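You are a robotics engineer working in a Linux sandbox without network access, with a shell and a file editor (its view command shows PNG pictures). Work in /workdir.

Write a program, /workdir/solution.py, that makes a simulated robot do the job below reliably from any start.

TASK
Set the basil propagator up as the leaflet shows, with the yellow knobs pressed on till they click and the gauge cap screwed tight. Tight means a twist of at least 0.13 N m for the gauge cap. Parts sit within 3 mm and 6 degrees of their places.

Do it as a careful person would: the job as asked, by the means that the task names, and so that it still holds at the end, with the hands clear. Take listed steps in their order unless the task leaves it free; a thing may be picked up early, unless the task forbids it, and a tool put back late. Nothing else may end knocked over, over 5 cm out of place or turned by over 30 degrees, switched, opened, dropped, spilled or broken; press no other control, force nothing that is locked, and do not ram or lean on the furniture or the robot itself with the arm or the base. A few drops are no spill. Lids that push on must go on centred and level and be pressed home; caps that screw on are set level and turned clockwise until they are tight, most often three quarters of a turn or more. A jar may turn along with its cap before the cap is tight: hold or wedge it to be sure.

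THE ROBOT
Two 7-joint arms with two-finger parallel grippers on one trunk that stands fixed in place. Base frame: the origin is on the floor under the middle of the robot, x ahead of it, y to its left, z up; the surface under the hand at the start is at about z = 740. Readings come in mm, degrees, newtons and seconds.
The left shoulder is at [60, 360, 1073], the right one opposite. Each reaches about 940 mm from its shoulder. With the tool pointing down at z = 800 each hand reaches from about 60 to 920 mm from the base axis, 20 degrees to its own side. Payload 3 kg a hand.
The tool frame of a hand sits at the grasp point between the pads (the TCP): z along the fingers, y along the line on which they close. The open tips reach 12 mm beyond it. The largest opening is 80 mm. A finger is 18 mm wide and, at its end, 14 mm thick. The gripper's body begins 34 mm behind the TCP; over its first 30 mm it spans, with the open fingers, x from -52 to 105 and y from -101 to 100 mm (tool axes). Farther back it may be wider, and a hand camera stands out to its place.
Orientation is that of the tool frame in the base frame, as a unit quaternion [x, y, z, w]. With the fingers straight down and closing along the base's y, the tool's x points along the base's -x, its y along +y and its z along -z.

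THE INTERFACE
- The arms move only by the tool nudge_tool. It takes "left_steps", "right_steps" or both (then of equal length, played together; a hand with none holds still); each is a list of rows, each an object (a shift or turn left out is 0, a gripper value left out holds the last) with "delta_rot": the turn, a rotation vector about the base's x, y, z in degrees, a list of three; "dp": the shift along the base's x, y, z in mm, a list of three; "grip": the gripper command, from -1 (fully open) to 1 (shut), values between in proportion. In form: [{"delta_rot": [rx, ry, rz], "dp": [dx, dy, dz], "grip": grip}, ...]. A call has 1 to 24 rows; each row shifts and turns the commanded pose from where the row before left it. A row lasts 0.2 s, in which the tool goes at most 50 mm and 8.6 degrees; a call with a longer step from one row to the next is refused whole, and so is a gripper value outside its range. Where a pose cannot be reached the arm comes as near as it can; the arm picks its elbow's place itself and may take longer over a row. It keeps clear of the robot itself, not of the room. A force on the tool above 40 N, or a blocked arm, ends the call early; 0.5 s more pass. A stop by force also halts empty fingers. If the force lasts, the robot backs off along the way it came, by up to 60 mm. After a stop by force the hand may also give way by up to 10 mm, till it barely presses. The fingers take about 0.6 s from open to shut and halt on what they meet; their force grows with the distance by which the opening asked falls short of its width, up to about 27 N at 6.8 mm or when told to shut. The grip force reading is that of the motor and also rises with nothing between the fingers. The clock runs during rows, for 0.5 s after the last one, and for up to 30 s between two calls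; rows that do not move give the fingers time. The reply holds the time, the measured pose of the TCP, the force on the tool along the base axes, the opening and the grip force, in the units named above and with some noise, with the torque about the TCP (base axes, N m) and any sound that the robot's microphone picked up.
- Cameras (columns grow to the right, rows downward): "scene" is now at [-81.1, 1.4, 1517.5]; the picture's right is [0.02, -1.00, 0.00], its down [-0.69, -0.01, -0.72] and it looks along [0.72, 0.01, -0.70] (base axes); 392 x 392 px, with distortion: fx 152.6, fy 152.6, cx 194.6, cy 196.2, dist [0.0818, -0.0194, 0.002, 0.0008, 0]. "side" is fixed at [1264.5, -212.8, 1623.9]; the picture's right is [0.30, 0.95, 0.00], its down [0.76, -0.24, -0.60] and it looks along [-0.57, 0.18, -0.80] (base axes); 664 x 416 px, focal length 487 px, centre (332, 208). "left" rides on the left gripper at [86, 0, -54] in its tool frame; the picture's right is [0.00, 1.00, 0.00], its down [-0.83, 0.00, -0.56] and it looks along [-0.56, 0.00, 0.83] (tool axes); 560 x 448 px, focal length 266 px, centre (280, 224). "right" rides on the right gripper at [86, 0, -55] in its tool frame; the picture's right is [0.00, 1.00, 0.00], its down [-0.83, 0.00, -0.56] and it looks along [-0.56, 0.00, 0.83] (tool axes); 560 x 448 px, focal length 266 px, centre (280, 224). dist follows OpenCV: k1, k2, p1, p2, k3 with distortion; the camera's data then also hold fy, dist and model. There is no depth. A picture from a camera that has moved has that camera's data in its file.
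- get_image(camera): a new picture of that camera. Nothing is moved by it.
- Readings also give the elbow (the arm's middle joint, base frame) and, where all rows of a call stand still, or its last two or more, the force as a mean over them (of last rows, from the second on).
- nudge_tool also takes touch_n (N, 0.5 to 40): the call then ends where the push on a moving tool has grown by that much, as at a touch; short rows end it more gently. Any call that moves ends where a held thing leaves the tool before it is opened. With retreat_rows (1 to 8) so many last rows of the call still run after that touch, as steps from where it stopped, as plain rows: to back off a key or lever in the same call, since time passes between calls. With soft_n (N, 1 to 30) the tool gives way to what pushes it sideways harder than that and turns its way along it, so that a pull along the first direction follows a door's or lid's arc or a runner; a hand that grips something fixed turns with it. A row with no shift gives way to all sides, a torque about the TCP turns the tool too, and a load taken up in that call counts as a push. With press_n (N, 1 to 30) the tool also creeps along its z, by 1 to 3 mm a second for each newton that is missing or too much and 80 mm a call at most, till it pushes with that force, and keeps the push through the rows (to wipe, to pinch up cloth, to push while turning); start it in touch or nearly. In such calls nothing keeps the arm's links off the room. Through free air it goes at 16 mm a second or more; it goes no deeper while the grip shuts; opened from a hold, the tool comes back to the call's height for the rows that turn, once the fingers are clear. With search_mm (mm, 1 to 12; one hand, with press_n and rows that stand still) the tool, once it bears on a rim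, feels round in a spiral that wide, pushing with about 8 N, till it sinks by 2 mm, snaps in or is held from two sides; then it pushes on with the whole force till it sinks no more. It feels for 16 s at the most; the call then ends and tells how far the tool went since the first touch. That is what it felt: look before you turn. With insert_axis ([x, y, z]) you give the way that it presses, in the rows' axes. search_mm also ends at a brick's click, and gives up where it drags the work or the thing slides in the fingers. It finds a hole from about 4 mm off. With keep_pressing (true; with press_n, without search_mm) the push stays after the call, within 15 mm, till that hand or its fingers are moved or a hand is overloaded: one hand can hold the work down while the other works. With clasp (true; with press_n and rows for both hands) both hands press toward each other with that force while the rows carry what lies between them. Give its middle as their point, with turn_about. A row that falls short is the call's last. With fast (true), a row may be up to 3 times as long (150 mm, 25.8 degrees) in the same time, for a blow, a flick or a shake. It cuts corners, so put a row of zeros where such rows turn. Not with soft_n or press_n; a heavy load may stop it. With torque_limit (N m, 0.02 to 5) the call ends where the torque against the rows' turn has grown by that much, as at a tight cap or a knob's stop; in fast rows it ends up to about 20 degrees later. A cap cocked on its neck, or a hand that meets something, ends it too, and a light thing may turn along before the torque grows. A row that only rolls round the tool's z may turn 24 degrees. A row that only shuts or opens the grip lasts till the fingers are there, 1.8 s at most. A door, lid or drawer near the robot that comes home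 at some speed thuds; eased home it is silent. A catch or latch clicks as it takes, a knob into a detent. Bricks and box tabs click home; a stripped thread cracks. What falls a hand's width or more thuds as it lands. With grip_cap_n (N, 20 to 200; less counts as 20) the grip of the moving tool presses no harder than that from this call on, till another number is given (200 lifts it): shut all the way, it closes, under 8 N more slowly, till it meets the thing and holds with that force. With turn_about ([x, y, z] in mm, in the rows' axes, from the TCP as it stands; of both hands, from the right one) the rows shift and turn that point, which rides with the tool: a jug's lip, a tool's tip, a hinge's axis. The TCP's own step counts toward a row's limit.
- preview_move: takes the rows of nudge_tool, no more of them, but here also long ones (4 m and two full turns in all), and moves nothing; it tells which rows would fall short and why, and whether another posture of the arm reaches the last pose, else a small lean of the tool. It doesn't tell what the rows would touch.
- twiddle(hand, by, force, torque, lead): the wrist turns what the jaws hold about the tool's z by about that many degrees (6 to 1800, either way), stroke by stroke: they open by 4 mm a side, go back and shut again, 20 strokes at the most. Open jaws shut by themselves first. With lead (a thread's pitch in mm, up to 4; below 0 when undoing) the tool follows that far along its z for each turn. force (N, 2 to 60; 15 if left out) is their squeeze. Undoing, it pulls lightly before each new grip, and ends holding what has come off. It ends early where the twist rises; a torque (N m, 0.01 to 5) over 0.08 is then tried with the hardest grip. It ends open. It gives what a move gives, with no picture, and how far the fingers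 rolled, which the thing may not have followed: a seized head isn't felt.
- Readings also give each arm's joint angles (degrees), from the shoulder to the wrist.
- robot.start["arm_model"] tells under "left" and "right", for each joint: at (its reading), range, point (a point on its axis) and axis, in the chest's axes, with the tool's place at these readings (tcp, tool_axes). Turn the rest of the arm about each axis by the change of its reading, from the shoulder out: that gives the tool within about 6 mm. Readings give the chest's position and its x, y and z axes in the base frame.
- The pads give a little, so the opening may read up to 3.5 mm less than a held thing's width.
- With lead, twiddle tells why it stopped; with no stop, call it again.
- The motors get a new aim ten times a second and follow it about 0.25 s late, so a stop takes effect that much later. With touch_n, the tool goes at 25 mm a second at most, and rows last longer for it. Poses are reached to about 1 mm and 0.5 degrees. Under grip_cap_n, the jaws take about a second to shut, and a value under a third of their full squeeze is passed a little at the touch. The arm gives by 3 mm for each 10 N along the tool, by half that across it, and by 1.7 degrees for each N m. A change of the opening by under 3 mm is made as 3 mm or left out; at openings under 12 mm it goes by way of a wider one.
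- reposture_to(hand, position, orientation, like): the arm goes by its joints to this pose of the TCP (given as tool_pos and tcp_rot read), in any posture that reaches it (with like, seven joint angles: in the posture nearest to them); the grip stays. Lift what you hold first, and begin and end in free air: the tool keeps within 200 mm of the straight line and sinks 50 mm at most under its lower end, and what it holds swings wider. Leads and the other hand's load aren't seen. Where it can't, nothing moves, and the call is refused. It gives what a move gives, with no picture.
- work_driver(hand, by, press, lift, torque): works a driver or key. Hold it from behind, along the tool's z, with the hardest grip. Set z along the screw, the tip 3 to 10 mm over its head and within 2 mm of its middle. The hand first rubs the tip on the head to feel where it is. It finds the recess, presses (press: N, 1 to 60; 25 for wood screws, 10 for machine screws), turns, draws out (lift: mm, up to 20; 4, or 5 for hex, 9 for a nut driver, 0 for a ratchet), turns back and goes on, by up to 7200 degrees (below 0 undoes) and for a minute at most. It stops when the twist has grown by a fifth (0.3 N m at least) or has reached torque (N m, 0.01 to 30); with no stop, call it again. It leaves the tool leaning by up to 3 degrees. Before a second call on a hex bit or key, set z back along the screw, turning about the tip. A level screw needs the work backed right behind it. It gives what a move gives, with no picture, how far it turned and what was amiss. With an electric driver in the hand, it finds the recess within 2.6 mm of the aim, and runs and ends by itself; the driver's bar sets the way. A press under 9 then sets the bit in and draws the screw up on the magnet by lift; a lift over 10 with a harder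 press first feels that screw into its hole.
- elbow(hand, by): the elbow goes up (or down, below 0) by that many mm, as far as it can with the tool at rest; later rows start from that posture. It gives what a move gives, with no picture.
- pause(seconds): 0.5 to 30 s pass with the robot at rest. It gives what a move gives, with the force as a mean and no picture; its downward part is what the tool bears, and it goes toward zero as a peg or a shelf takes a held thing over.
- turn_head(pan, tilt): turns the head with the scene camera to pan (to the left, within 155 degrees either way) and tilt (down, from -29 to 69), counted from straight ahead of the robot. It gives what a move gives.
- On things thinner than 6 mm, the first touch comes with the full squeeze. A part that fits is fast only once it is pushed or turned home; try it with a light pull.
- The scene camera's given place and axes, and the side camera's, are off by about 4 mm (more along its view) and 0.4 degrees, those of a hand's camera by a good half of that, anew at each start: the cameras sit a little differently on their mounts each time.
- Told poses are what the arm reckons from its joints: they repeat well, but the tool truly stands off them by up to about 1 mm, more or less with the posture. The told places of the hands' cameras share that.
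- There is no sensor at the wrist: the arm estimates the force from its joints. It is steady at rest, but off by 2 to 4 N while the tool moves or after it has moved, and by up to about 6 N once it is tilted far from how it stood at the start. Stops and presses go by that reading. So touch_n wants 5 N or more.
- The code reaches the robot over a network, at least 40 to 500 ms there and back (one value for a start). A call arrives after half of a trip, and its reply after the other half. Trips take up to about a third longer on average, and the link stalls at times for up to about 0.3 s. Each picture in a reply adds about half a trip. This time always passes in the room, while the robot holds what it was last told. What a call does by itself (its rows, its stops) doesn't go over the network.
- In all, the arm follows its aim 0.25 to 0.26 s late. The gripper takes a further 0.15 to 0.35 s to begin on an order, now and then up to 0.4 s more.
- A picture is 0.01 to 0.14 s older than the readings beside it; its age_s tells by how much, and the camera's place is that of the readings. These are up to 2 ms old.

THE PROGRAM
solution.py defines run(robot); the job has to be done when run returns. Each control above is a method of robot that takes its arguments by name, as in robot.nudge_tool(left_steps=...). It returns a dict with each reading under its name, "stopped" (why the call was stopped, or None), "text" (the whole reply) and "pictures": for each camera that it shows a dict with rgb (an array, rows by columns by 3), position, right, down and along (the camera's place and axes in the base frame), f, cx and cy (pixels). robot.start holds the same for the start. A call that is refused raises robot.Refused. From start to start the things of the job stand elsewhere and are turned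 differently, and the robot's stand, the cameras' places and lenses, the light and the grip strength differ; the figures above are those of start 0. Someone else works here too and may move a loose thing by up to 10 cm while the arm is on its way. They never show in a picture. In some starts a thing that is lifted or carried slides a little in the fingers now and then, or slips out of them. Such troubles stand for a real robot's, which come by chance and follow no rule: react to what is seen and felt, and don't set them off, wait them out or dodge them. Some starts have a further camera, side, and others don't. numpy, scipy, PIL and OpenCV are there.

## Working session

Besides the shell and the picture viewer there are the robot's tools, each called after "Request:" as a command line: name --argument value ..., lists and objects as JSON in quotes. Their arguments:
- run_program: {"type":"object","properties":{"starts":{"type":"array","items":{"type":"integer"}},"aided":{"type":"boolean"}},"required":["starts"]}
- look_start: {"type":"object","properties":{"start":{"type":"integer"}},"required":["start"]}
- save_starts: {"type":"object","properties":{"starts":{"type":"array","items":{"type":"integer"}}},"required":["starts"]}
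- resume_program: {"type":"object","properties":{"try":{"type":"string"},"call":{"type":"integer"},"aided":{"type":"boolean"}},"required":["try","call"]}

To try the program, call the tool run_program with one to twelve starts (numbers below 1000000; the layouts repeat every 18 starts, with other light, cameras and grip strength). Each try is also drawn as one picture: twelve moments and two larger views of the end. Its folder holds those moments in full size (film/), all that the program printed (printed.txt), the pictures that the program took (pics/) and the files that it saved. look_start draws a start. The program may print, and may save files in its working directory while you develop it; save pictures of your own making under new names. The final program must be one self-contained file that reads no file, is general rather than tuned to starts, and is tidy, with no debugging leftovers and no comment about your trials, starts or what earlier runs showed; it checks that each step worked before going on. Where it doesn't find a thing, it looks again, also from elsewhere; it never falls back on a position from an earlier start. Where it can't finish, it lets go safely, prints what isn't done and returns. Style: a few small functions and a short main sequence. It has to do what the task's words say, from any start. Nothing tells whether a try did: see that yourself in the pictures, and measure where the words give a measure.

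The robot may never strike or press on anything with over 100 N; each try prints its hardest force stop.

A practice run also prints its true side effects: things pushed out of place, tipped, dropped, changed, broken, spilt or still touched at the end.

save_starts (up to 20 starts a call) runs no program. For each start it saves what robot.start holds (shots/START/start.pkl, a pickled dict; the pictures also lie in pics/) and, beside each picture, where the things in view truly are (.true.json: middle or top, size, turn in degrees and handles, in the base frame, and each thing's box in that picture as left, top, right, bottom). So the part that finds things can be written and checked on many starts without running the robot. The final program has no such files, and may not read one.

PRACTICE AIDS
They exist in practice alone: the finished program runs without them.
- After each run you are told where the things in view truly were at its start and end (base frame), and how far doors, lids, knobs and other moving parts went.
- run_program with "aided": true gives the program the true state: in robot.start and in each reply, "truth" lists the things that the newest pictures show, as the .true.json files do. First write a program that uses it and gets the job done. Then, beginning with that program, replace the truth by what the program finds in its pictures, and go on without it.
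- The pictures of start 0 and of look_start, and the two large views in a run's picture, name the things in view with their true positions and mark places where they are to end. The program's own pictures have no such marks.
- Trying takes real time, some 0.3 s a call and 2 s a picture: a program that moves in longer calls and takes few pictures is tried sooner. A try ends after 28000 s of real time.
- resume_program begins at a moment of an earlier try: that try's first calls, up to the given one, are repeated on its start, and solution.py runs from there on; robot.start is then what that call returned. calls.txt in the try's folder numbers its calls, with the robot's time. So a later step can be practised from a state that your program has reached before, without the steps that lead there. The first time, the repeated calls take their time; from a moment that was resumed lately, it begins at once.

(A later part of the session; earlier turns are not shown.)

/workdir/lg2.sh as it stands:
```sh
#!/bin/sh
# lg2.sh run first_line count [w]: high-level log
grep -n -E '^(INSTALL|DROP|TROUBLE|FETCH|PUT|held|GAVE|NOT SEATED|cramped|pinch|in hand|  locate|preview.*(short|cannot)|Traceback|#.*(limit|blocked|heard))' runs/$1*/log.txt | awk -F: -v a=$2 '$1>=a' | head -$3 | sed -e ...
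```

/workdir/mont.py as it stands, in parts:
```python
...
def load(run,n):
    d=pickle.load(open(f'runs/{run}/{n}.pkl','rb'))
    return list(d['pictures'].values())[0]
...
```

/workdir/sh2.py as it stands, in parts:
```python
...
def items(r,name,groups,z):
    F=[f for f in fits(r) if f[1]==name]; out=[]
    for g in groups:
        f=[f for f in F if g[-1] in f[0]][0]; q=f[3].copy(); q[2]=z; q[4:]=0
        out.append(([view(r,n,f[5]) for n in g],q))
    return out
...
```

View /workdir/v/m.png

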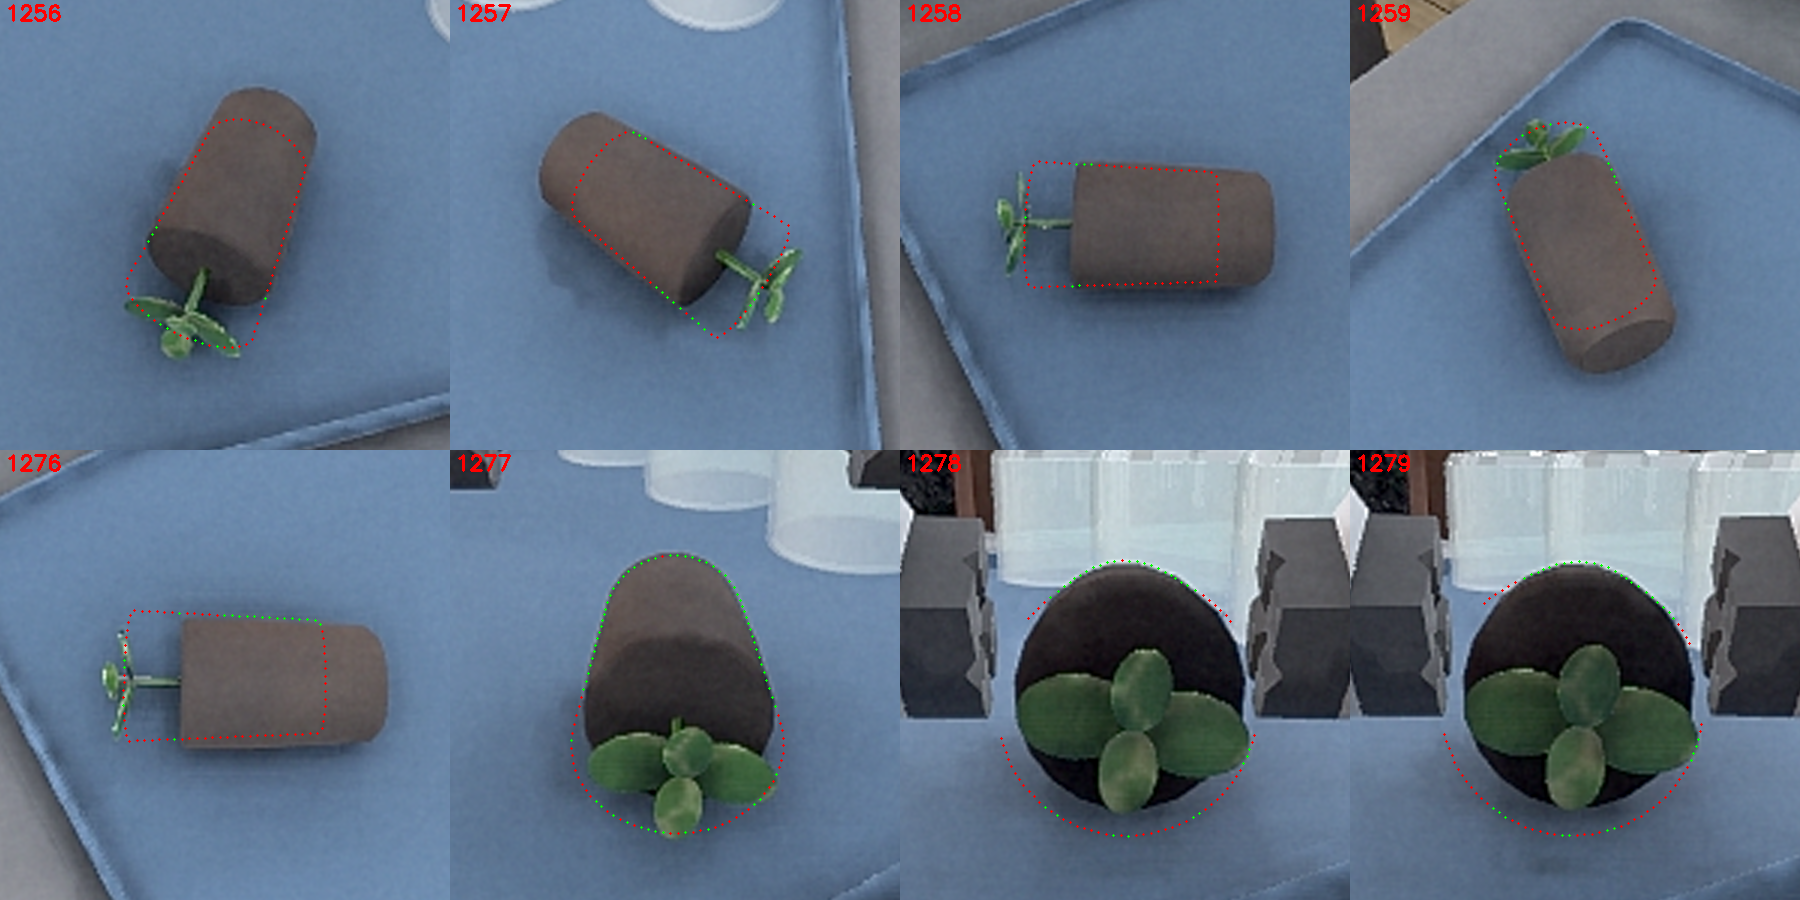

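```bash
cd /workdir; ls runs/027_start234 | grep -v '^v' ; sed -n '3915p' runs/027_start234/calls.txt | cut -c1-700; python3 - <<'EOF'
import pickle,numpy as np
np.set_printoptions(precision=2,suppress=True,linewidth=170)
s=pickle.load(open('shots/0/start.pkl','rb'))
m=s['arm_model']['left']
for k,v in m.items(): print(k,np.array(v).tolist())
EOF
ls runs/027_start234/film; cat runs/027_start234/pics/*left.json | head -30
```

```text
calls.txt
film
film.png
fits.pkl
log.txt
pics
printed.txt
solution.py
3915 9949.9 s nudge_tool
at [23.34, 1.23, 4.38, 129.46, -0.13, 49.3, 27.82]
range [[-164.0, 164.0], [-99.0, 99.0], [-164.0, 164.0], [6.0, 174.0], [-164.0, 164.0], [-33.0, 179.0], [-209.0, 119.0]]
point [[60.0, 360.0, 0.0], [60.0, 360.0, 0.0], [66.2, 357.3, 315.9], [139.2, 318.9, 314.2], [444.5, 158.2, 126.4], [444.5, 158.2, 126.4], [522.3, 117.1, 19.4]]
axis [[0.0, 0.0, -1.0], [0.3962, 0.9182, 0.0], [-0.0197, 0.0085, -0.9998], [0.4652, 0.8852, -0.0016], [-0.6707, 0.3537, 0.6519], [0.4665, 0.8845, 0.0], [-0.0002, 0.0, 1.0]]
slides [False, False, False, False, False, False, False]
tcp [522.3, 117.1, -80.6]
tool_axes [[-1.0, -0.0003, -0.0002], [-0.0003, 1.0, 0.0], [0.0002, 0.0, -1.0]]
00_0s.png
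01_303s.png
02_971s.png
03_2324s.png
04_3928s.png
05_5937s.png
06_8118s.png
07_11063s.png
08_13610s.png
09_16716s.png
10_19500s.png
11_23279s.png
{"position": [413.7, 168.1, 1084.6], "right": [0.0009, 1.0, 0.0011], "down": [0.8264, -0.0013, 0.5632], "along": [0.5632, 0.0004, -0.8264], "f": 265.8, "cx": 280.0, "cy": 224.0, "age_s": 0.101}{"position": [481.4, 230.5, 1040.0], "right": [-0.0021, 1.0, 0.004], "down": [0.718, -0.0012, 0.696], "along": [0.696, 0.0043, -0.718], "f": 265.8, "cx": 280.0, "cy": 224.0, "age_s": 0.103}{"position": [660.2, 301.3, 979.3], "right": [-0.0003, 1.0, -0.0043], "down": [0.7139, 0.0032, 0.7003], "along": [0.7003, -0.003, -0.7139], "f": 265.8, "cx": 280.0, "cy": 224.0, "age_s": 0.107}{"position": [633.8, 219.2, 922.5], "right": [-0.8668, 0.4988, -0.0025], "down": [0.4118, 0.7183, 0.5608], "along": [0.2814, 0.4851, -0.828], "f": 265.8, "cx": 280.0, "cy": 224.0, "age_s": 0.095}{"position": [591.5, 307.3, 922.4], "right": [0.172, 0.9851, 0.0037], "down": [0.8125, -0.144, 0.5648], "along": [0.5569, -0.0941, -0.8253], "f": 265.8, "cx": 280.0, "cy": 224.0, "age_s": 0.091}{"position": [662.4, 376.7, 923.4], "right": [0.9856, 0.169, 0.0018], "down": [0.139, -0.8165, 0.5604], "along": [0.096, -0.5521, -0.8283], "f": 265.8, "cx": 280.0, "cy": 224.0, "age_s": 0.088}{"position": [577.7, -36.7, 984.4], "right": [-0.4999, 0.8661, 0.0004], "down": [0.719, 0.4147, 0.5577], "along": [0.4828, 0.2791, -0.83], "f": 265.8, "cx": 280.0, "cy": 224.0, "age_s": 0.098}{"position": [622.0, 86.3, 983.5], "right": [0.9404, 0.3401, 0.0026], "down": [0.2799, -0.7782, 0.5621], "along": [0.1933, -0.5278, -0.8271], "f": 265.8, "cx": 280.0, "cy": 224.0, "age_s": 0.092}{"position": [586.2, 291.1, 887.9], "right": [-0.0006, 1.0, 0.0054], "down": [0.8263, -0.0026, 0.5633], "along":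 [0.5633, 0.0047, -0.8263], "f": 265.8, "cx": 280.0, "cy": 224.0, "age_s": 0.081}{"position": [586.7, 292.7, 817.4], "right": [-0.0003, 1.0, 0.0041], "down": [0.8257, -0.002, 0.5641], "along": [0.5641, 0.0035, -0.8257], "f": 265.8, "cx": 280.0, "cy": 224.0, "age_s": 0.084}{"position": [566.7, 6.2, 912.1], "right": [-0.0001, 1.0, 0.0047], "down": [0.8265, -0.0025, 0.5628], "along": [0.5628, 0.004, -0.8265], "f": 265.8, "cx": 280.0, "cy": 224.0, "age_s": 0.097}{"position": [575.0, 220.3, 827.0], "right": [-0.8593, 0.5114, -0.0037], "down": [0.2977, 0.5061, 0.8094], "along": [0.4158, 0.6945, -0.5872], "f": 265.8, "cx": 280.0, "cy": 224.0, "age_s": 0.088}{"position": [512.8, 284.3, 948.2], "right": [-0.2625, 0.965, -0.0009], "down": [0.6914, 0.1887, 0.6974], "along": [0.6731, 0.1825, -0.7167], "f": 265.8, "cx": 280.0, "cy": 224.0, "age_s": 0.102}{"position": [566.9, 6.7, 961.9], "right": [-0.0014, 1.0, 0.0015], "down": [0.8256, 0.0003, 0.5643], "along": [0.5643, 0.002, -0.8256], "f": 265.8, "cx": 280.0, "cy": 224.0, "age_s": 0.084}{"position": [622.9, 194.8, 948.6], "right": [-0.9971, 0.075, -0.0022], "down": [0.0524, 0.7172, 0.6949], "along": [0.0537, 0.6928, -0.7191], "f": 265.8, "cx": 280.0, "cy": 224.0, "age_s": 0.093}{"position": [559.9, 417.0, 947.6], "right": [0.8105, 0.5858, 0.0063], "down": [0.4154, -0.5823, 0.6988], "along": [0.413, -0.5637, -0.7153], "f": 265.8, "cx": 280.0, "cy": 224.0, "age_s": 0.08}{"position": [702.3, 419.7, 947.2], "right": [0.8253, -0.5647, -0.0015], "down": [-0.403, -0.5909, 0.6988], "along": [-0.3955, -0.5761, -0.7154], "f": 265.8, "cx": 280.0, "cy": 224.0, "age_s": 0.091}{"position": [562.1, 282.3, 963.2], "right": [-0.4969, 0.8678, 0.0004], "down": [0.7172, 0.4105, 0.5631], "along": [0.4885, 0.2801, -0.8264], "f": 265.8, "cx": 280.0, "cy":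 224.0, "age_s": 0.101}{"position": [622.6, 351.2, 897.0], "right": [0.8675, 0.4975, 0.0029], "down": [0.4974, -0.8674, -0.0155], "along": [-0.0052, 0.0148, -0.9999], "f": 265.8, "cx": 280.0, "cy": 224.0, "age_s": 0.089}{"position": [517.0, 324.6, 948.6], "right": [-0.3481, 0.9374, 0.0003], "down": [0.6726, 0.2495, 0.6968], "along": [0.6531, 0.2428, -0.7174], "f": 265.8, "cx": 280.0, "cy": 224.0, "age_s": 0.109}{"position": [633.5, 243.4, 947.1], "right": [-0.9999, -0.0147, 0.0007], "down": [-0.01, 0.7126, 0.7015], "along": [-0.0108, 0.7014, -0.7127], "f": 265.8, "cx": 280.0, "cy": 224.0, "age_s": 0.093}{"position": [550.9, 460.6, 948.1], "right": [0.7583, 0.6519, 0.0049], "down": [0.4647, -0.5459, 0.6972], "along": [0.4571, -0.5264, -0.7169], "f": 265.8, "cx": 280.0, "cy": 224.0, "age_s": 0.079}{"position": [692.6, 474.6, 947.9], "right": [0.8713, -0.4906, -0.0042], "down": [-0.3499, -0.6274, 0.6957], "along": [-0.344, -0.6047, -0.7184], "f": 265.8, "cx": 280.0, "cy": 224.0, "age_s": 0.086}{"position": [609.3, -66.6, 978.2], "right": [-0.8631, 0.505, -0.0021], "down": [0.4168, 0.7145, 0.5619], "along": [0.2853, 0.4842, -0.8272], "f": 265.8, "cx": 280.0, "cy": 224.0, "age_s": 0.083}{"position": [558.2, 325.5, 963.2], "right": [-0.4993, 0.8664, 0.0035], "down": [0.7159, 0.4103, 0.5648], "along": [0.4879, 0.2845, -0.8252], "f": 265.8, "cx": 280.0, "cy": 224.0, "age_s": 0.096}{"position": [617.4, 393.3, 896.5], "right": [0.8649, 0.5018, 0.0034], "down": [0.5018, -0.8648, -0.0139], "along": [-0.004, 0.0137, -0.9999], "f": 265.8, "cx": 280.0, "cy": 224.0, "age_s": 0.087}{"position": [516.8, 323.3, 948.7], "right": [-0.3508, 0.9364, 0.0033], "down": [0.6727, 0.2496, 0.6967], "along": [0.6516, 0.2467, -0.7175], "f": 265.8, "cx": 280.0, "cy": 224.0, "age_s": 0.105}{"position": [633.8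, 243.8, 947.8], "right": [-0.9999, -0.0106, 0.0005], "down": [-0.0073, 0.7168, 0.6972], "along": [-0.0078, 0.6971, -0.717], "f": 265.8, "cx": 280.0, "cy": 224.0, "age_s": 0.099}{"position": [551.3, 459.3, 947.8], "right": [0.7564, 0.6541, -0.0034], "down": [0.4719, -0.5421, 0.6954], "along": [0.453, -0.5276, -0.7186], "f": 265.8, "cx": 280.0, "cy": 224.0, "age_s": 0.109}{"position": [568.4, 21.4, 978.6], "right": [0.1682, 0.9857, 0.002], "down": [0.8135, -0.1399, 0.5645], "along": [0.5567, -0.0933, -0.8255], "f": 265.8, "cx": 280.0, "cy": 224.0, "age_s": 0.1}{"position": [692.6, 476.4, 947.3], "right": [0.872, -0.4895, 0.0064], "down": [-0.3545, -0.6223, 0.6979], "along": [-0.3376, -0.6108, -0.7161], "f": 265.8, "cx": 280.0, "cy": 224.0, "age_s": 0.099}{"position": [548.4, 384.0, 963.4], "right": [0.1702, 0.9854, -0.0069], "down": [0.8152, -0.137, 0.5627], "along": [0.5535, -0.1014, -0.8267], "f": 265.8, "cx": 280.0, "cy": 224.0, "age_s": 0.086}{"position": [650.7, 475.6, 824.0], "right": [0.9857, -0.1682, 0.0047], "down": [-0.1016, -0.5733, 0.813], "along": [-0.1341, -0.8018, -0.5823], "f": 265.8, "cx": 280.0, "cy": 224.0, "age_s": 0.107}{"position": [513.7, 284.4, 948.0], "right": [-0.2658, 0.964, 0.0002], "down": [0.6922, 0.1907, 0.696], "along": [0.671, 0.1851, -0.718], "f": 265.8, "cx": 280.0, "cy": 224.0, "age_s": 0.105}{"position": [623.3, 194.3, 947.4], "right": [-0.9974, 0.0717, 0.0029], "down": [0.0532, 0.7121, 0.7001], "along": [0.0482, 0.6984, -0.7141], "f": 265.8, "cx": 280.0, "cy": 224.0, "age_s": 0.085}{"position": [560.0, 417.0, 948.2], "right": [0.8085, 0.5886, 0.0009], "down": [0.4232, -0.5822, 0.6942], "along": [0.4091, -0.5609, -0.7198], "f": 265.8, "cx": 280.0, "cy": 224.0, "age_s": 0.102}{"position": [702.5, 418.9, 947.8], "right": [0.8206, -0.5714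, -0.0006], "down": [-0.4091, -0.5884, 0.6974], "along": [-0.3989, -0.5721, -0.7166], "f": 265.8, "cx": 280.0, "cy": 224.0, "age_s": 0.106}{"position": [638.5, 91.5, 978.4], "right": [0.9848, 0.1738, -0.0027], "down": [0.1454, -0.8153, 0.5606], "along": [0.0951, -0.5525, -0.8281], "f": 265.8, "cx": 280.0, "cy": 224.0, "age_s": 0.085}{"position": [545.9, 326.6, 962.9], "right": [0.1219, 0.9925, 0.0015], "down": [0.8176, -0.1014, 0.5668], "along": [0.5628, -0.0679, -0.8239], "f": 265.8, "cx": 280.0, "cy": 224.0, "age_s": 0.093}{"position": [616.8, 208.6, 827.9], "right": [-0.9916, 0.1289, -0.0069], "down": [0.0703, 0.5843, 0.8084], "along": [0.1083, 0.8011, -0.5885], "f": 265.8, "cx": 280.0, "cy": 224.0, "age_s": 0.08}{"position": [512.9, 284.1, 946.9], "right": [-0.2671, 0.9637, 0.0018], "down": [0.6882, 0.1895, 0.7003], "along": [0.6745, 0.1882, -0.7139], "f": 265.8, "cx": 280.0, "cy": 224.0, "age_s": 0.097}{"position": [623.4, 193.9, 947.9], "right": [-0.9973, 0.0739, -0.0012], "down": [0.052, 0.713, 0.6992], "along": [0.0526, 0.6973, -0.7149], "f": 265.8, "cx": 280.0, "cy": 224.0, "age_s": 0.104}{"position": [560.4, 416.9, 948.7], "right": [0.81, 0.5864, 0.0015], "down": [0.4221, -0.5849, 0.6927], "along": [0.4071, -0.5604, -0.7213], "f": 265.8, "cx": 280.0, "cy": 224.0, "age_s": 0.087}{"position": [481.2, 230.9, 1040.0], "right": [0.0037, 1.0, -0.0009], "down": [0.7191, -0.0021, 0.695], "along": [0.695, -0.0031, -0.7191], "f": 265.8, "cx": 280.0, "cy": 224.0, "age_s": 0.111}{"position": [702.5, 419.6, 948.0], "right": [0.8268, -0.5625, -0.0026], "down": [-0.401, -0.5926, 0.6986], "along": [-0.3945, -0.5765, -0.7155], "f": 265.8, "cx": 280.0, "cy": 224.0, "age_s": 0.091}{"position": [558.9, 281.2, 963.1], "right": [-0.498, 0.8672, 0.0038], "down": [0.715, 0.4081, 0.5675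], "along": [0.4906, 0.2853, -0.8234], "f": 265.8, "cx": 280.0, "cy": 224.0, "age_s": 0.095}{"position": [618.4, 349.4, 897.3], "right": [0.8616, 0.5075, -0.0006], "down": [0.5075, -0.8616, -0.0114], "along": [-0.0062, 0.0096, -0.9999], "f": 265.8, "cx": 280.0, "cy": 224.0, "age_s": 0.086}{"position": [515.9, 323.9, 948.3], "right": [-0.3456, 0.9384, -0.0055], "down": [0.674, 0.2524, 0.6943], "along": [0.6529, 0.2362, -0.7197], "f": 265.8, "cx": 280.0, "cy": 224.0, "age_s": 0.102}{"position": [634.2, 243.4, 947.7], "right": [-0.9998, -0.019, 0.0012], "down": [-0.0128, 0.7138, 0.7003], "along": [-0.0142, 0.7001, -0.7139], "f": 265.8, "cx": 280.0, "cy": 224.0, "age_s": 0.096}{"position": [551.1, 461.3, 947.1], "right": [0.7586, 0.6515, 0.0062], "down": [0.4624, -0.5452, 0.6993], "along": [0.459, -0.5276, -0.7149], "f": 265.8, "cx": 280.0, "cy": 224.0, "age_s": 0.079}{"position": [693.6, 474.6, 948.0], "right": [0.8693, -0.4943, -0.0054], "down": [-0.3515, -0.6257, 0.6964], "along": [-0.3476, -0.6035, -0.7176], "f": 265.8, "cx": 280.0, "cy": 224.0, "age_s": 0.11}{"position": [660.5, 300.5, 979.0], "right": [-0.005, 1.0, 0.0018], "down": [0.7136, 0.0023, 0.7006], "along": [0.7006, 0.0048, -0.7136], "f": 265.8, "cx": 280.0, "cy": 224.0, "age_s": 0.095}{"position": [547.4, 382.4, 963.3], "right": [0.1731, 0.9849, 0.0005], "down": [0.8141, -0.1434, 0.5626], "along": [0.5542, -0.097, -0.8267], "f": 265.8, "cx": 280.0, "cy": 224.0, "age_s": 0.08}{"position": [612.8, 261.6, 824.4], "right": [-0.9853, 0.1709, -0.0035], "down": [0.0968, 0.5747, 0.8126], "along": [0.1409, 0.8003, -0.5828], "f": 265.8, "cx": 280.0, "cy": 224.0, "age_s": 0.098}{"position": [512.3, 284.3, 948.0], "right": [-0.2679, 0.9635, 0.0016], "down": [0.6893, 0.1905, 0.699], "along": [0.6732, 0.1883, -0.7152], "f":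 265.8, "cx": 280.0, "cy": 224.0, "age_s": 0.093}{"position": [622.7, 193.1, 948.1], "right": [-0.997, 0.0781, -0.0014], "down": [0.055, 0.7139, 0.6982], "along": [0.0555, 0.6959, -0.716], "f": 265.8, "cx": 280.0, "cy": 224.0, "age_s": 0.094}{"position": [560.0, 417.4, 947.9], "right": [0.8088, 0.5881, 0.0053], "down": [0.4192, -0.5829, 0.6961], "along": [0.4124, -0.5608, -0.7179], "f": 265.8, "cx": 280.0, "cy": 224.0, "age_s": 0.094}{"position": [702.2, 419.4, 947.8], "right": [0.8273, -0.5616, -0.0044], "down": [-0.4005, -0.5953, 0.6965], "along": [-0.3937, -0.5745, -0.7176], "f": 265.8, "cx": 280.0, "cy": 224.0, "age_s": 0.108}{"position": [549.8, 330.7, 963.4], "right": [0.1253, 0.9921, -0.0], "down": [0.8182, -0.1033, 0.5655], "along": [0.561, -0.0709, -0.8248], "f": 265.8, "cx": 280.0, "cy": 224.0, "age_s": 0.105}{"position": [647.6, 426.0, 827.4], "right": [0.9928, -0.1195, 0.0028], "down": [-0.0721, -0.5815, 0.8104], "along": [-0.0952, -0.8047, -0.586], "f": 265.8, "cx": 280.0, "cy": 224.0, "age_s": 0.109}{"position": [796.7, 288.4, 963.2], "right": [0.9991, -0.042, 0.0015], "down": [-0.0356, -0.8255, 0.5633], "along": [-0.0224, -0.5628, -0.8263], "f": 265.8, "cx": 280.0, "cy": 224.0, "age_s": 0.108}{"position": [512.6, 285.2, 947.8], "right": [-0.2627, 0.9649, -0.0051], "down": [0.691, 0.1918, 0.6969], "along": [0.6734, 0.1795, -0.7171], "f": 265.8, "cx": 280.0, "cy": 224.0, "age_s": 0.093}{"position": [623.8, 193.4, 947.2], "right": [-0.9979, 0.0656, 0.0026], "down": [0.0487, 0.7134, 0.6991], "along": [0.044, 0.6977, -0.7151], "f": 265.8, "cx": 280.0, "cy": 224.0, "age_s": 0.101}{"position": [560.0, 418.4, 946.9], "right": [0.8134, 0.5817, 0.0051], "down": [0.412, -0.5823, 0.7008], "along": [0.4106, -0.568, -0.7134], "f": 265.8, "cx": 280.0, "cy": 224.0, "age_s":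 0.094}{"position": [702.2, 418.9, 947.8], "right": [0.8264, -0.5632, -0.0018], "down": [-0.4049, -0.5964, 0.6931], "along": [-0.3914, -0.572, -0.7209], "f": 265.8, "cx": 280.0, "cy": 224.0, "age_s": 0.098}{"position": [548.0, 300.3, 963.5], "right": [-0.1393, 0.9902, 0.003], "down": [0.8194, 0.1136, 0.5618], "along": [0.556, 0.0808, -0.8273], "f": 265.8, "cx": 280.0, "cy": 224.0, "age_s": 0.103}{"position": [628.5, 340.0, 896.1], "right": [0.9898, 0.1424, 0.0023], "down": [0.1425, -0.9897, -0.014], "along": [0.0003, 0.0142, -0.9999], "f": 265.8, "cx": 280.0, "cy": 224.0, "age_s": 0.088}{"position": [702.9, 206.4, 848.6], "right": [0.0376, 0.9993, 0.0034], "down": [0.7621, -0.0309, 0.6468], "along": [0.6464, -0.0217, -0.7627], "f": 265.8, "cx": 280.0, "cy": 224.0, "age_s": 0.092}{"position": [516.7, 323.2, 947.7], "right": [-0.3498, 0.9368, 0.0077], "down": [0.6736, 0.2458, 0.697], "along": [0.651, 0.249, -0.7171], "f": 265.8, "cx": 280.0, "cy": 224.0, "age_s": 0.093}{"position": [633.6, 243.3, 947.6], "right": [-1.0, -0.0087, -0.0034], "down": [-0.0086, 0.7154, 0.6988], "along": [-0.0037, 0.6988, -0.7154], "f": 265.8, "cx": 280.0, "cy": 224.0, "age_s": 0.107}{"position": [550.4, 461.0, 947.7], "right": [0.7577, 0.6527, 0.0013], "down": [0.4683, -0.545, 0.6955], "along": [0.4546, -0.5263, -0.7185], "f": 265.8, "cx": 280.0, "cy": 224.0, "age_s": 0.103}{"position": [693.0, 474.8, 947.8], "right": [0.8722, -0.4891, -0.0011], "down": [-0.3501, -0.626, 0.6969], "along": [-0.3415, -0.6075, -0.7172], "f": 265.8, "cx": 280.0, "cy": 224.0, "age_s": 0.087}{"position": [765.5, 194.2, 947.5], "r< truncated 203760 characters >[0.256, 0.9667, 0.0006], "down": [0.4957, -0.1318, 0.8584], "along": [0.8299, -0.2194, -0.513], "f": 265.8, "cx": 280.0, "cy": 224.0, "age_s": 0.083}{"position":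 [630.6, 341.9, 898.5], "right": [0.9774, 0.2115, -0.0002], "down": [0.2115, -0.9772, -0.0154], "along": [-0.0035, 0.015, -0.9999], "f": 265.8, "cx": 280.0, "cy": 224.0, "age_s": 0.082}{"position": [516.2, 323.8, 947.9], "right": [-0.3521, 0.9359, 0.0034], "down": [0.6704, 0.2496, 0.6988], "along": [0.6532, 0.2483, -0.7152], "f": 265.8, "cx": 280.0, "cy": 224.0, "age_s": 0.081}{"position": [633.6, 243.7, 947.5], "right": [-0.9999, -0.0129, -0.0061], "down": [-0.0134, 0.7149, 0.6991], "along": [-0.0047, 0.6991, -0.715], "f": 265.8, "cx": 280.0, "cy": 224.0, "age_s": 0.105}{"position": [550.9, 459.8, 947.8], "right": [0.7559, 0.6547, 0.0051], "down": [0.4679, -0.5456, 0.6952], "along": [0.4579, -0.5232, -0.7188], "f": 265.8, "cx": 280.0, "cy": 224.0, "age_s": 0.078}{"position": [692.9, 474.5, 947.3], "right": [0.8703, -0.4925, -0.0029], "down": [-0.3508, -0.6239, 0.6983], "along": [-0.3458, -0.6067, -0.7158], "f": 265.8, "cx": 280.0, "cy": 224.0, "age_s": 0.089}{"position": [588.2, 286.5, 963.0], "right": [-0.4466, 0.8948, 0.002], "down": [0.7368, 0.3665, 0.568], "along": [0.5076, 0.2552, -0.823], "f": 265.8, "cx": 280.0, "cy": 224.0, "age_s": 0.101}{"position": [660.9, 333.7, 922.8], "right": [0.8978, 0.4405, 0.0001], "down": [0.4383, -0.8934, -0.0989], "along": [-0.0434, 0.0889, -0.9951], "f": 265.8, "cx": 280.0, "cy": 224.0, "age_s": 0.102}{"position": [516.5, 323.5, 947.6], "right": [-0.3526, 0.9357, -0.0005], "down": [0.6702, 0.2529, 0.6977], "along": [0.6531, 0.2457, -0.7164], "f": 265.8, "cx": 280.0, "cy": 224.0, "age_s": 0.085}{"position": [633.7, 242.9, 948.0], "right": [-0.9999, -0.0116, 0.0007], "down": [-0.0079, 0.7179, 0.6961], "along": [-0.0085, 0.696, -0.718], "f": 265.8, "cx": 280.0, "cy": 224.0, "age_s": 0.102}{"position": [550.5, 461.3, 947.5], "right": [0.7547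, 0.6561, 0.0018], "down": [0.4671, -0.5392, 0.7009], "along": [0.4608, -0.5281, -0.7133], "f": 265.8, "cx": 280.0, "cy": 224.0, "age_s": 0.109}{"position": [693.6, 474.4, 948.3], "right": [0.8701, -0.493, 0.0014], "down": [-0.3554, -0.6253, 0.6947], "along": [-0.3416, -0.605, -0.7192], "f": 265.8, "cx": 280.0, "cy": 224.0, "age_s": 0.09}{"position": [615.4, 451.9, 963.5], "right": [0.9805, 0.1967, 0.0049], "down": [0.1603, -0.8129, 0.56], "along": [0.1141, -0.5482, -0.8285], "f": 265.8, "cx": 280.0, "cy": 224.0, "age_s": 0.11}{"position": [514.6, 344.5, 837.6], "right": [-0.1972, 0.9803, 0.0036], "down": [0.4999, 0.0974, 0.8606], "along": [0.8434, 0.1715, -0.5093], "f": 265.8, "cx": 280.0, "cy": 224.0, "age_s": 0.084}{"position": [514.1, 283.3, 948.0], "right": [-0.2764, 0.961, 0.0032], "down": [0.6895, 0.196, 0.6971], "along": [0.6694, 0.1949, -0.7169], "f": 265.8, "cx": 280.0, "cy": 224.0, "age_s": 0.098}{"position": [621.9, 194.2, 947.2], "right": [-0.9967, 0.0809, -0.0048], "down": [0.0544, 0.7111, 0.701], "along": [0.0601, 0.6984, -0.7132], "f": 265.8, "cx": 280.0, "cy": 224.0, "age_s": 0.109}{"position": [559.5, 417.0, 947.7], "right": [0.8085, 0.5886, 0.0022], "down": [0.4207, -0.5805, 0.6972], "along": [0.4116, -0.5627, -0.7169], "f": 265.8, "cx": 280.0, "cy": 224.0, "age_s": 0.102}{"position": [702.1, 418.8, 948.3], "right": [0.8231, -0.5678, -0.0004], "down": [-0.4091, -0.5934, 0.6931], "along": [-0.3938, -0.5704, -0.7208], "f": 265.8, "cx": 280.0, "cy": 224.0, "age_s": 0.09}{"position": [642.3, 405.3, 962.8], "right": [0.9973, -0.0729, 0.0028], "down": [-0.0619, -0.8241, 0.5631], "along": [-0.0388, -0.5618, -0.8263], "f": 265.8, "cx": 280.0, "cy": 224.0, "age_s": 0.09}{"position": [551.4, 325.5, 900.3], "right": [0.0688, 0.9977, 0.0009], "down": [0.8264, -0.0575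, 0.5602], "along": [0.559, -0.0379, -0.8284], "f": 265.8, "cx": 280.0, "cy": 224.0, "age_s": 0.106}{"position": [578.5, 53.6, 991.4], "right": [0.5103, 0.8601, 0.0003], "down": [0.7095, -0.4212, 0.5651], "along": [0.4861, -0.2881, -0.825], "f": 265.8, "cx": 280.0, "cy": 224.0, "age_s": 0.086}{"position": [577.6, 53.3, 957.1], "right": [0.51, 0.8602, 0.003], "down": [0.7143, -0.4255, 0.5556], "along": [0.4791, -0.2812, -0.8315], "f": 265.8, "cx": 280.0, "cy": 224.0, "age_s": 0.095}{"position": [577.7, 53.4, 962.4], "right": [0.5092, 0.8606, 0.0014], "down": [0.7075, -0.4196, 0.5687], "along": [0.49, -0.2885, -0.8226], "f": 265.8, "cx": 280.0, "cy": 224.0, "age_s": 0.085}{"position": [566.8, 11.3, 963.0], "right": [0.0132, 0.9999, -0.0009], "down": [0.8256, -0.0104, 0.5641], "along": [0.5641, -0.0082, -0.8257], "f": 265.8, "cx": 280.0, "cy": 224.0, "age_s": 0.096}{"position": [567.3, 11.5, 916.8], "right": [0.0149, 0.9999, 0.001], "down": [0.8277, -0.0128, 0.5611], "along": [0.5611, -0.0075, -0.8278], "f": 265.8, "cx": 280.0, "cy": 224.0, "age_s": 0.085}{"position": [567.7, 13.7, 916.3], "right": [0.0119, 0.9999, 0.0008], "down": [0.8262, -0.0102, 0.5632], "along": [0.5633, -0.006, -0.8263], "f": 265.8, "cx": 280.0, "cy": 224.0, "age_s": 0.101}{"position": [568.2, 13.4, 963.1], "right": [0.0124, 0.9999, -0.0002], "down": [0.8246, -0.01, 0.5656], "along": [0.5656, -0.0072, -0.8247], "f": 265.8, "cx": 280.0, "cy": 224.0, "age_s": 0.091}{"position": [516.8, 323.4, 947.8], "right": [-0.3577, 0.9338, 0.0048], "down": [0.669, 0.2528, 0.699], "along": [0.6515, 0.2532, -0.7151], "f": 265.8, "cx": 280.0, "cy": 224.0, "age_s": 0.092}{"position": [633.2, 243.1, 947.7], "right": [-1.0, -0.009, -0.0061], "down": [-0.0107, 0.7134, 0.7007], "along": [-0.0019, 0.7008, -0.7135], "f": 265.8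, "cx": 280.0, "cy": 224.0, "age_s": 0.109}{"position": [551.3, 461.0, 947.9], "right": [0.7589, 0.6513, 0.0008], "down": [0.4663, -0.5442, 0.6975], "along": [0.4546, -0.5289, -0.7166], "f": 265.8, "cx": 280.0, "cy": 224.0, "age_s": 0.092}{"position": [692.6, 475.2, 947.4], "right": [0.8729, -0.4878, 0.0022], "down": [-0.3503, -0.6237, 0.6988], "along": [-0.3396, -0.6107, -0.7153], "f": 265.8, "cx": 280.0, "cy": 224.0, "age_s": 0.093}{"position": [653.9, 452.9, 964.2], "right": [0.9709, -0.2392, 0.0008], "down": [-0.1988, -0.8048, 0.5592], "along": [-0.1332, -0.5431, -0.829], "f": 265.8, "cx": 280.0, "cy": 224.0, "age_s": 0.11}{"position": [528.5, 395.9, 827.0], "right": [0.2406, 0.9706, -0.0039], "down": [0.5662, -0.1371, 0.8127], "along": [0.7884, -0.1978, -0.5826], "f": 265.8, "cx": 280.0, "cy": 224.0, "age_s": 0.078}{"position": [513.7, 283.3, 948.4], "right": [-0.2676, 0.9636, 0.0005], "down": [0.6946, 0.1927, 0.6932], "along": [0.6677, 0.1859, -0.7208], "f": 265.8, "cx": 280.0, "cy": 224.0, "age_s": 0.088}{"position": [622.4, 194.2, 948.2], "right": [-0.9971, 0.0766, 0.0021], "down": [0.0562, 0.7134, 0.6984], "along": [0.0519, 0.6965, -0.7156], "f": 265.8, "cx": 280.0, "cy": 224.0, "age_s": 0.109}{"position": [560.0, 417.2, 947.6], "right": [0.8087, 0.5882, 0.003], "down": [0.4179, -0.5782, 0.7008], "along": [0.4139, -0.5655, -0.7134], "f": 265.8, "cx": 280.0, "cy": 224.0, "age_s": 0.089}{"position": [702.1, 418.8, 947.8], "right": [0.8246, -0.5656, -0.0032], "down": [-0.4048, -0.594, 0.6951], "along": [-0.3951, -0.5719, -0.7188], "f": 265.8, "cx": 280.0, "cy": 224.0, "age_s": 0.086}{"position": [551.2, 334.3, 963.6], "right": [0.1735, 0.9848, 0.0044], "down": [0.8156, -0.1462, 0.5599], "along": [0.552, -0.0936, -0.8286], "f": 265.8, "cx": 280.0, "cy": 224.0, "age_s":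 0.106}{"position": [655.7, 425.5, 825.1], "right": [0.9839, -0.1785, 0.002], "down": [-0.1061, -0.5756, 0.8109], "along": [-0.1436, -0.798, -0.5853], "f": 265.8, "cx": 280.0, "cy": 224.0, "age_s": 0.104}{"position": [513.0, 284.6, 948.8], "right": [-0.267, 0.9637, -0.0036], "down": [0.695, 0.1952, 0.692], "along": [0.6676, 0.1823, -0.7218], "f": 265.8, "cx": 280.0, "cy": 224.0, "age_s": 0.094}{"position": [623.2, 193.7, 947.5], "right": [-0.9973, 0.0737, 0.0032], "down": [0.0548, 0.711, 0.701], "along": [0.0494, 0.6993, -0.7131], "f": 265.8, "cx": 280.0, "cy": 224.0, "age_s": 0.101}{"position": [560.5, 417.4, 948.1], "right": [0.8132, 0.582, -0.0011], "down": [0.4183, -0.5833, 0.6963], "along": [0.4045, -0.5666, -0.7178], "f": 265.8, "cx": 280.0, "cy": 224.0, "age_s": 0.091}{"position": [702.3, 419.0, 947.5], "right": [0.8267, -0.5626, -0.0055], "down": [-0.3998, -0.5944, 0.6977], "along": [-0.3958, -0.5746, -0.7163], "f": 265.8, "cx": 280.0, "cy": 224.0, "age_s": 0.085}{"position": [547.9, 326.1, 962.8], "right": [0.1354, 0.9908, 0.0043], "down": [0.8153, -0.1138, 0.5678], "along": [0.5631, -0.0734, -0.8231], "f": 265.8, "cx": 280.0, "cy": 224.0, "age_s": 0.105}{"position": [617.7, 208.4, 826.7], "right": [-0.9908, 0.1355, -0.0009], "down": [0.0787, 0.58, 0.8108], "along": [0.1104, 0.8033, -0.5853], "f": 265.8, "cx": 280.0, "cy": 224.0, "age_s": 0.096}{"position": [513.1, 282.4, 947.8], "right": [-0.2768, 0.961, 0.0003], "down": [0.6873, 0.1977, 0.699], "along": [0.6717, 0.1937, -0.7151], "f": 265.8, "cx": 280.0, "cy": 224.0, "age_s": 0.105}{"position": [622.5, 194.1, 948.1], "right": [-0.997, 0.0786, -0.0029], "down": [0.0542, 0.7135, 0.6986], "along": [0.0569, 0.6963, -0.7155], "f": 265.8, "cx": 280.0, "cy": 224.0, "age_s": 0.099}{"position": [559.1, 416.7, 948.0], "right":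 [0.8103, 0.586, 0.0077], "down": [0.4155, -0.5837, 0.6976], "along": [0.4133, -0.562, -0.7164], "f": 265.8, "cx": 280.0, "cy": 224.0, "age_s": 0.095}{"position": [703.1, 419.4, 948.3], "right": [0.8256, -0.5642, -0.0037], "down": [-0.4033, -0.5948, 0.6953], "along": [-0.3946, -0.5726, -0.7186], "f": 265.8, "cx": 280.0, "cy": 224.0, "age_s": 0.102}{"position": [547.5, 340.5, 963.1], "right": [0.175, 0.9845, -0.0003], "down": [0.81, -0.1438, 0.5685], "along": [0.5598, -0.0998, -0.8227], "f": 265.8, "cx": 280.0, "cy": 224.0, "age_s": 0.079}{"position": [651.3, 431.3, 825.6], "right": [0.9852, -0.1714, -0.0], "down": [-0.1006, -0.5783, 0.8096], "along": [-0.1388, -0.7976, -0.587], "f": 265.8, "cx": 280.0, "cy": 224.0, "age_s": 0.11}{"position": [512.4, 283.7, 947.4], "right": [-0.2698, 0.9629, -0.004], "down": [0.6847, 0.1948, 0.7023], "along": [0.677, 0.1868, -0.7119], "f": 265.8, "cx": 280.0, "cy": 224.0, "age_s": 0.089}{"position": [623.2, 194.1, 948.0], "right": [-0.997, 0.0773, 0.0034], "down": [0.0577, 0.7143, 0.6975], "along": [0.0515, 0.6955, -0.7166], "f": 265.8, "cx": 280.0, "cy": 224.0, "age_s": 0.093}{"position": [559.5, 417.5, 947.6], "right": [0.81, 0.5865, -0.0024], "down": [0.4203, -0.5778, 0.6995], "along": [0.4089, -0.5676, -0.7146], "f": 265.8, "cx": 280.0, "cy": 224.0, "age_s": 0.102}{"position": [702.5, 419.0, 947.4], "right": [0.8275, -0.5616, -0.0], "down": [-0.4029, -0.5936, 0.6967], "along": [-0.3912, -0.5765, -0.7174], "f": 265.8, "cx": 280.0, "cy": 224.0, "age_s": 0.096}{"position": [548.6, 329.6, 964.1], "right": [0.1582, 0.9874, 0.0043], "down": [0.817, -0.1333, 0.5611], "along": [0.5546, -0.0853, -0.8277], "f": 265.8, "cx": 280.0, "cy": 224.0, "age_s": 0.103}{"position": [617.5, 208.4, 827.6], "right": [-0.9882, 0.1533, 0.0019], "down": [0.091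, 0.5769, 0.8117], "along": [0.1233, 0.8023, -0.5841], "f": 265.8, "cx": 280.0, "cy": 224.0, "age_s": 0.094}{"position": [513.2, 283.2, 947.6], "right": [-0.2743, 0.9617, 0.0029], "down": [0.6891, 0.1945, 0.698], "along": [0.6707, 0.1934, -0.716], "f": 265.8, "cx": 280.0, "cy": 224.0, "age_s": 0.092}{"position": [622.9, 193.4, 947.3], "right": [-0.9969, 0.0784, -0.0016], "down": [0.0549, 0.7118, 0.7002], "along": [0.0559, 0.6979, -0.714], "f": 265.8, "cx": 280.0, "cy": 224.0, "age_s": 0.086}{"position": [560.3, 417.7, 947.3], "right": [0.8115, 0.5843, 0.0031], "down": [0.4183, -0.5847, 0.6951], "along": [0.408, -0.5628, -0.7189], "f": 265.8, "cx": 280.0, "cy": 224.0, "age_s": 0.093}{"position": [702.2, 419.1, 947.6], "right": [0.8279, -0.561, 0.0016], "down": [-0.4009, -0.5898, 0.7009], "along": [-0.3922, -0.5809, -0.7132], "f": 265.8, "cx": 280.0, "cy": 224.0, "age_s": 0.093}{"position": [560.5, 279.7, 963.9], "right": [-0.5073, 0.8617, -0.0031], "down": [0.7113, 0.4209, 0.5629], "along": [0.4863, 0.2834, -0.8265], "f": 265.8, "cx": 280.0, "cy": 224.0, "age_s": 0.084}{"position": [646.2, 68.8, 962.8], "right": [-0.5075, 0.8616, 0.0042], "down": [0.711, 0.4162, 0.5667], "along": [0.4866, 0.2906, -0.8239], "f": 265.8, "cx": 280.0, "cy": 224.0, "age_s": 0.089}{"position": [481.2, 230.9, 1039.3], "right": [0.0001, 1.0, 0.0067], "down": [0.7179, -0.0047, 0.6961], "along": [0.6961, 0.0047, -0.7179], "f": 265.8, "cx": 280.0, "cy": 224.0, "age_s": 0.107}{"position": [660.6, 301.4, 979.7], "right": [0.0006, 1.0, -0.0018], "down": [0.7155, 0.0008, 0.6985], "along": [0.6985, -0.0017, -0.7155], "f": 265.8, "cx": 280.0, "cy": 224.0, "age_s": 0.101}{"position": [481.7, 231.1, 1039.0], "right": [0.0006, 1.0, -0.0018], "down": [0.7158, 0.0008, 0.6983], "along": [0.6982, -0.0018, -0.7158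], "f": 265.8, "cx": 280.0, "cy": 224.0, "age_s": 0.086}{"position": [515.3, 289.2, 948.0], "right": [-0.2854, 0.9584, 0.0029], "down": [0.6866, 0.2023, 0.6983], "along": [0.6687, 0.2013, -0.7157], "f": 265.8, "cx": 280.0, "cy": 224.0, "age_s": 0.083}{"position": [625.1, 199.4, 948.4], "right": [-0.9978, 0.0675, 0.0017], "down": [0.0497, 0.7156, 0.6967], "along": [0.0457, 0.6953, -0.7173], "f": 265.8, "cx": 280.0, "cy": 224.0, "age_s": 0.11}{"position": [560.7, 423.9, 948.4], "right": [0.8049, 0.5934, 0.0051], "down": [0.4224, -0.579, 0.6973], "along": [0.4167, -0.5592, -0.7167], "f": 265.8, "cx": 280.0, "cy": 224.0, "age_s": 0.11}{"position": [702.5, 425.9, 947.7], "right": [0.8316, -0.5554, -0.0033], "down": [-0.3965, -0.5977, 0.6968], "along": [-0.389, -0.5782, -0.7172], "f": 265.8, "cx": 280.0, "cy": 224.0, "age_s": 0.08}{"position": [578.7, 388.0, 963.6], "right": [0.7545, 0.6563, 0.0033], "down": [0.5406, -0.6243, 0.5639], "along": [0.3722, -0.4237, -0.8258], "f": 265.8, "cx": 280.0, "cy": 224.0, "age_s": 0.105}{"position": [716.4, 394.3, 825.4], "right": [0.6554, -0.7553, 0.0046], "down": [-0.4458, -0.3819, 0.8096], "along": [-0.6096, -0.5326, -0.5871], "f": 265.8, "cx": 280.0, "cy": 224.0, "age_s": 0.089}{"position": [512.7, 284.3, 947.2], "right": [-0.2607, 0.9655, 0.0023], "down": [0.6934, 0.1855, 0.6962], "along": [0.6717, 0.1831, -0.7178], "f": 265.8, "cx": 280.0, "cy": 224.0, "age_s": 0.096}{"position": [622.9, 193.9, 948.2], "right": [-0.997, 0.0777, -0.001], "down": [0.0552, 0.7167, 0.6951], "along": [0.0547, 0.693, -0.7189], "f": 265.8, "cx": 280.0, "cy": 224.0, "age_s": 0.097}{"position": [559.1, 417.2, 948.2], "right": [0.8086, 0.5884, 0.0055], "down": [0.4187, -0.5819, 0.6972], "along": [0.4133, -0.5615, -0.7168], "f": 265.8, "cx": 280.0, "cy": 224.0,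 "age_s": 0.104}{"position": [701.7, 418.6, 948.0], "right": [0.8284, -0.5601, -0.0036], "down": [-0.3997, -0.5957, 0.6967], "along": [-0.3924, -0.5757, -0.7173], "f": 265.8, "cx": 280.0, "cy": 224.0, "age_s": 0.087}{"position": [557.2, 357.5, 963.6], "right": [0.5176, 0.8556, 0.0046], "down": [0.7032, -0.4285, 0.5674], "along": [0.4874, -0.2904, -0.8234], "f": 265.8, "cx": 280.0, "cy": 224.0, "age_s": 0.087}
```

```bash
cd /workdir; n=$(grep -n 'DROP dome' runs/027_start234/log.txt | head -1| cut -d: -f1); ./lg2.sh 027_start234 $n 200 130 | grep -v -E 'in hand|cramped False|floor 805|preview' | awk '!/locate/ || / 0\.[6-9][0-9]* tilt/' | head -24; echo; n=$(grep -n 'Traceback' runs/027_start235/log.txt | head -1| cut -d: -f1); sed -n "$((n-14)),$((n-1))p" runs/027_start235/log.txt | sed 's/  */ /g' | cut -c1-330
```

```text
11871:DROP dome [734.9 -387. 807. -2.2 -0.5 -15.]
11874:TROUBLE dropped on purpose 22109.7
11881:NOT SEATED None
11943:TROUBLE no dome is to be found 22256.9
11950:NOT SEATED None
11966: locate dome v[1766] floor 744.0 [879. -383.8 745.6 0. -0.2 0.6] 0.79 tilt 1 low 745.2
11976: locate dome v[1767, 1768, 1769, 1770] floor 744.0 [880.6 -385.8 743.6 0. -0.3 0.] 0.97 tilt 0 low 743.5
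11980: locate dome v[1771] floor 744.0 [799.8 -382.9 775.5 -0. 76.6 44.] 0.7 tilt 88 low 746.1
11990: locate dome v[1772, 1773, 1774, 1775] floor 744.0 [792.8 -405.3 799. -0. -53.4 137.1] 0.85 tilt 147 low 743.2
11992:FETCH dome [12. -1.8 37.5 9.] [880.6 -385.8 743.6]
12006:held 12.2 36.6
12038:INSTALL dome (-53, 41, 6)
12040:FETCH dome [-5. 21.3 0. 37.4] [792.8 -405.3 799. -0. -53.4 137.1]
12054:held 0.0 26.7
12055:TROUBLE the fingers did not close on the dome 22440.2
12062:NOT SEATED None
12084: locate dome v[1791] floor 744.0 [774.5 -411.3 800.3 -0. -52.1 137.9] 0.93 tilt 147 low 744.5
12099: locate dome v[1796] floor 744.0 [608.5 -51.2 773.7 0. 92.1 0.8] 0.6 tilt 92 low 742.5
12125: locate dome v[1805] floor 744.0 [614.9 81.7 773.4 -0. -84.4 -6.8] 0.75 tilt 85 low 744.1
12146:TROUBLE no dome is to be found 22660.1
12153:NOT SEATED None
12170: locate dome v[1816, 1817, 1818, 1819] floor 744.0 [774.6 -410.3 798.7 0. -42.1 141.4] 0.77 tilt 148 low 742.9
12172:FETCH dome [-10. 16.6 0. 35.5] [774.6 -410.3 798.7 0. -42.1 141.4]
12187:held 0.0 28.1

preview [613.3 307.1 761.3] -40.707599153194195 -50 left hand would fall short: row 1, 2, 3, 4, 5, 6, 7, 8, 9, 10, 11, 12, 13 (row 1: joint 5, 6 at its end (1 is at the shoulder); short by 11.0 mm and 7.0 degrees; another posture of the arm reaches the
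preview [611.7 308.5 761.6] -40.707599153194195 30 left hand would fall short: row 1, 2, 3, 4, 5, 6, 7, 8, 9, 10, 11, 12 (row 1: joint 5, 6 at its end (1 is at the shoulder); short by 11.0 mm and 7.0 degrees; another posture of the arm reaches the las
preview [612.2 311.3 761.3] 0.0 -50 left hand would fall short: row 1, 2, 3, 4, 5, 6, 7, 8, 9, 10, 11, 12, 13 (row 1: joint 5, 6 at its end (1 is at the shoulder); short by 11.0 mm and 7.0 degrees; another posture of the arm reaches the
preview [612. 311.3 761.5] 0.0 -45 left hand would fall short: row 1, 2, 3, 4, 5, 6, 7, 8, 9, 10, 11, 12, 13 (row 1: joint 5, 6 at its end (1 is at the shoulder); short by 11.0 mm and 7.0 degrees; another posture of the arm reaches the
preview [611.7 311.2 761.7] 0.0 -40 left hand would fall short: row 1, 2, 3, 4, 5, 6, 7, 8, 9, 10, 11, 12, 13 (row 1: joint 5, 6 at its end (1 is at the shoulder); short by 11.0 mm and 7.0 degrees; another posture of the arm reaches the
FETCH knob [ 18. -93.4 -25.1 3.3] [681. 90.9 739.6 0. 0. 0. ]
#1157 2469.4 nudge l n1 [581.3, 313.2, 921.1] F [0.4, 1.6, 0.2] Tz -0.13 w 27.5 
#1158 2470.2 nudge l n24 [581.3, 313.2, 921.1] F [0.3, 1.2, 0.2] Tz -0.11 w 27.5 
#1159 2471.2 nudge l n3 [582.0, 309.1, 922.0] F [-0.5, 0.9, -0.6] Tz -0.05 w 27.5 
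#1160 2472.0 nudge l n24 [582.0, 309.2, 922.0] F [-0.6, 0.9, -0.5] Tz -0.05 w 27.5 
#1161 2472.9 nudge l n3 [582.2, 305.6, 923.3] F [-0.3, -0.2, -0.1] Tz -0.07 w 27.5 
 look 219 left tcp [582.3 305.7 923.2] yaw -3 lean 0 w 27.5
 fit knob v[219] -> [680.8 91.3 739.6 0. 0. 0. ] d [-0.2 0.4 0. 0. 0. 0. ] m 0.70 
#1165 2475.5 nudge l n1 [582.3, 305.7, 923.3] F [-0.3, -0.1, -0.2] Tz -0.08 w 38.5 
```

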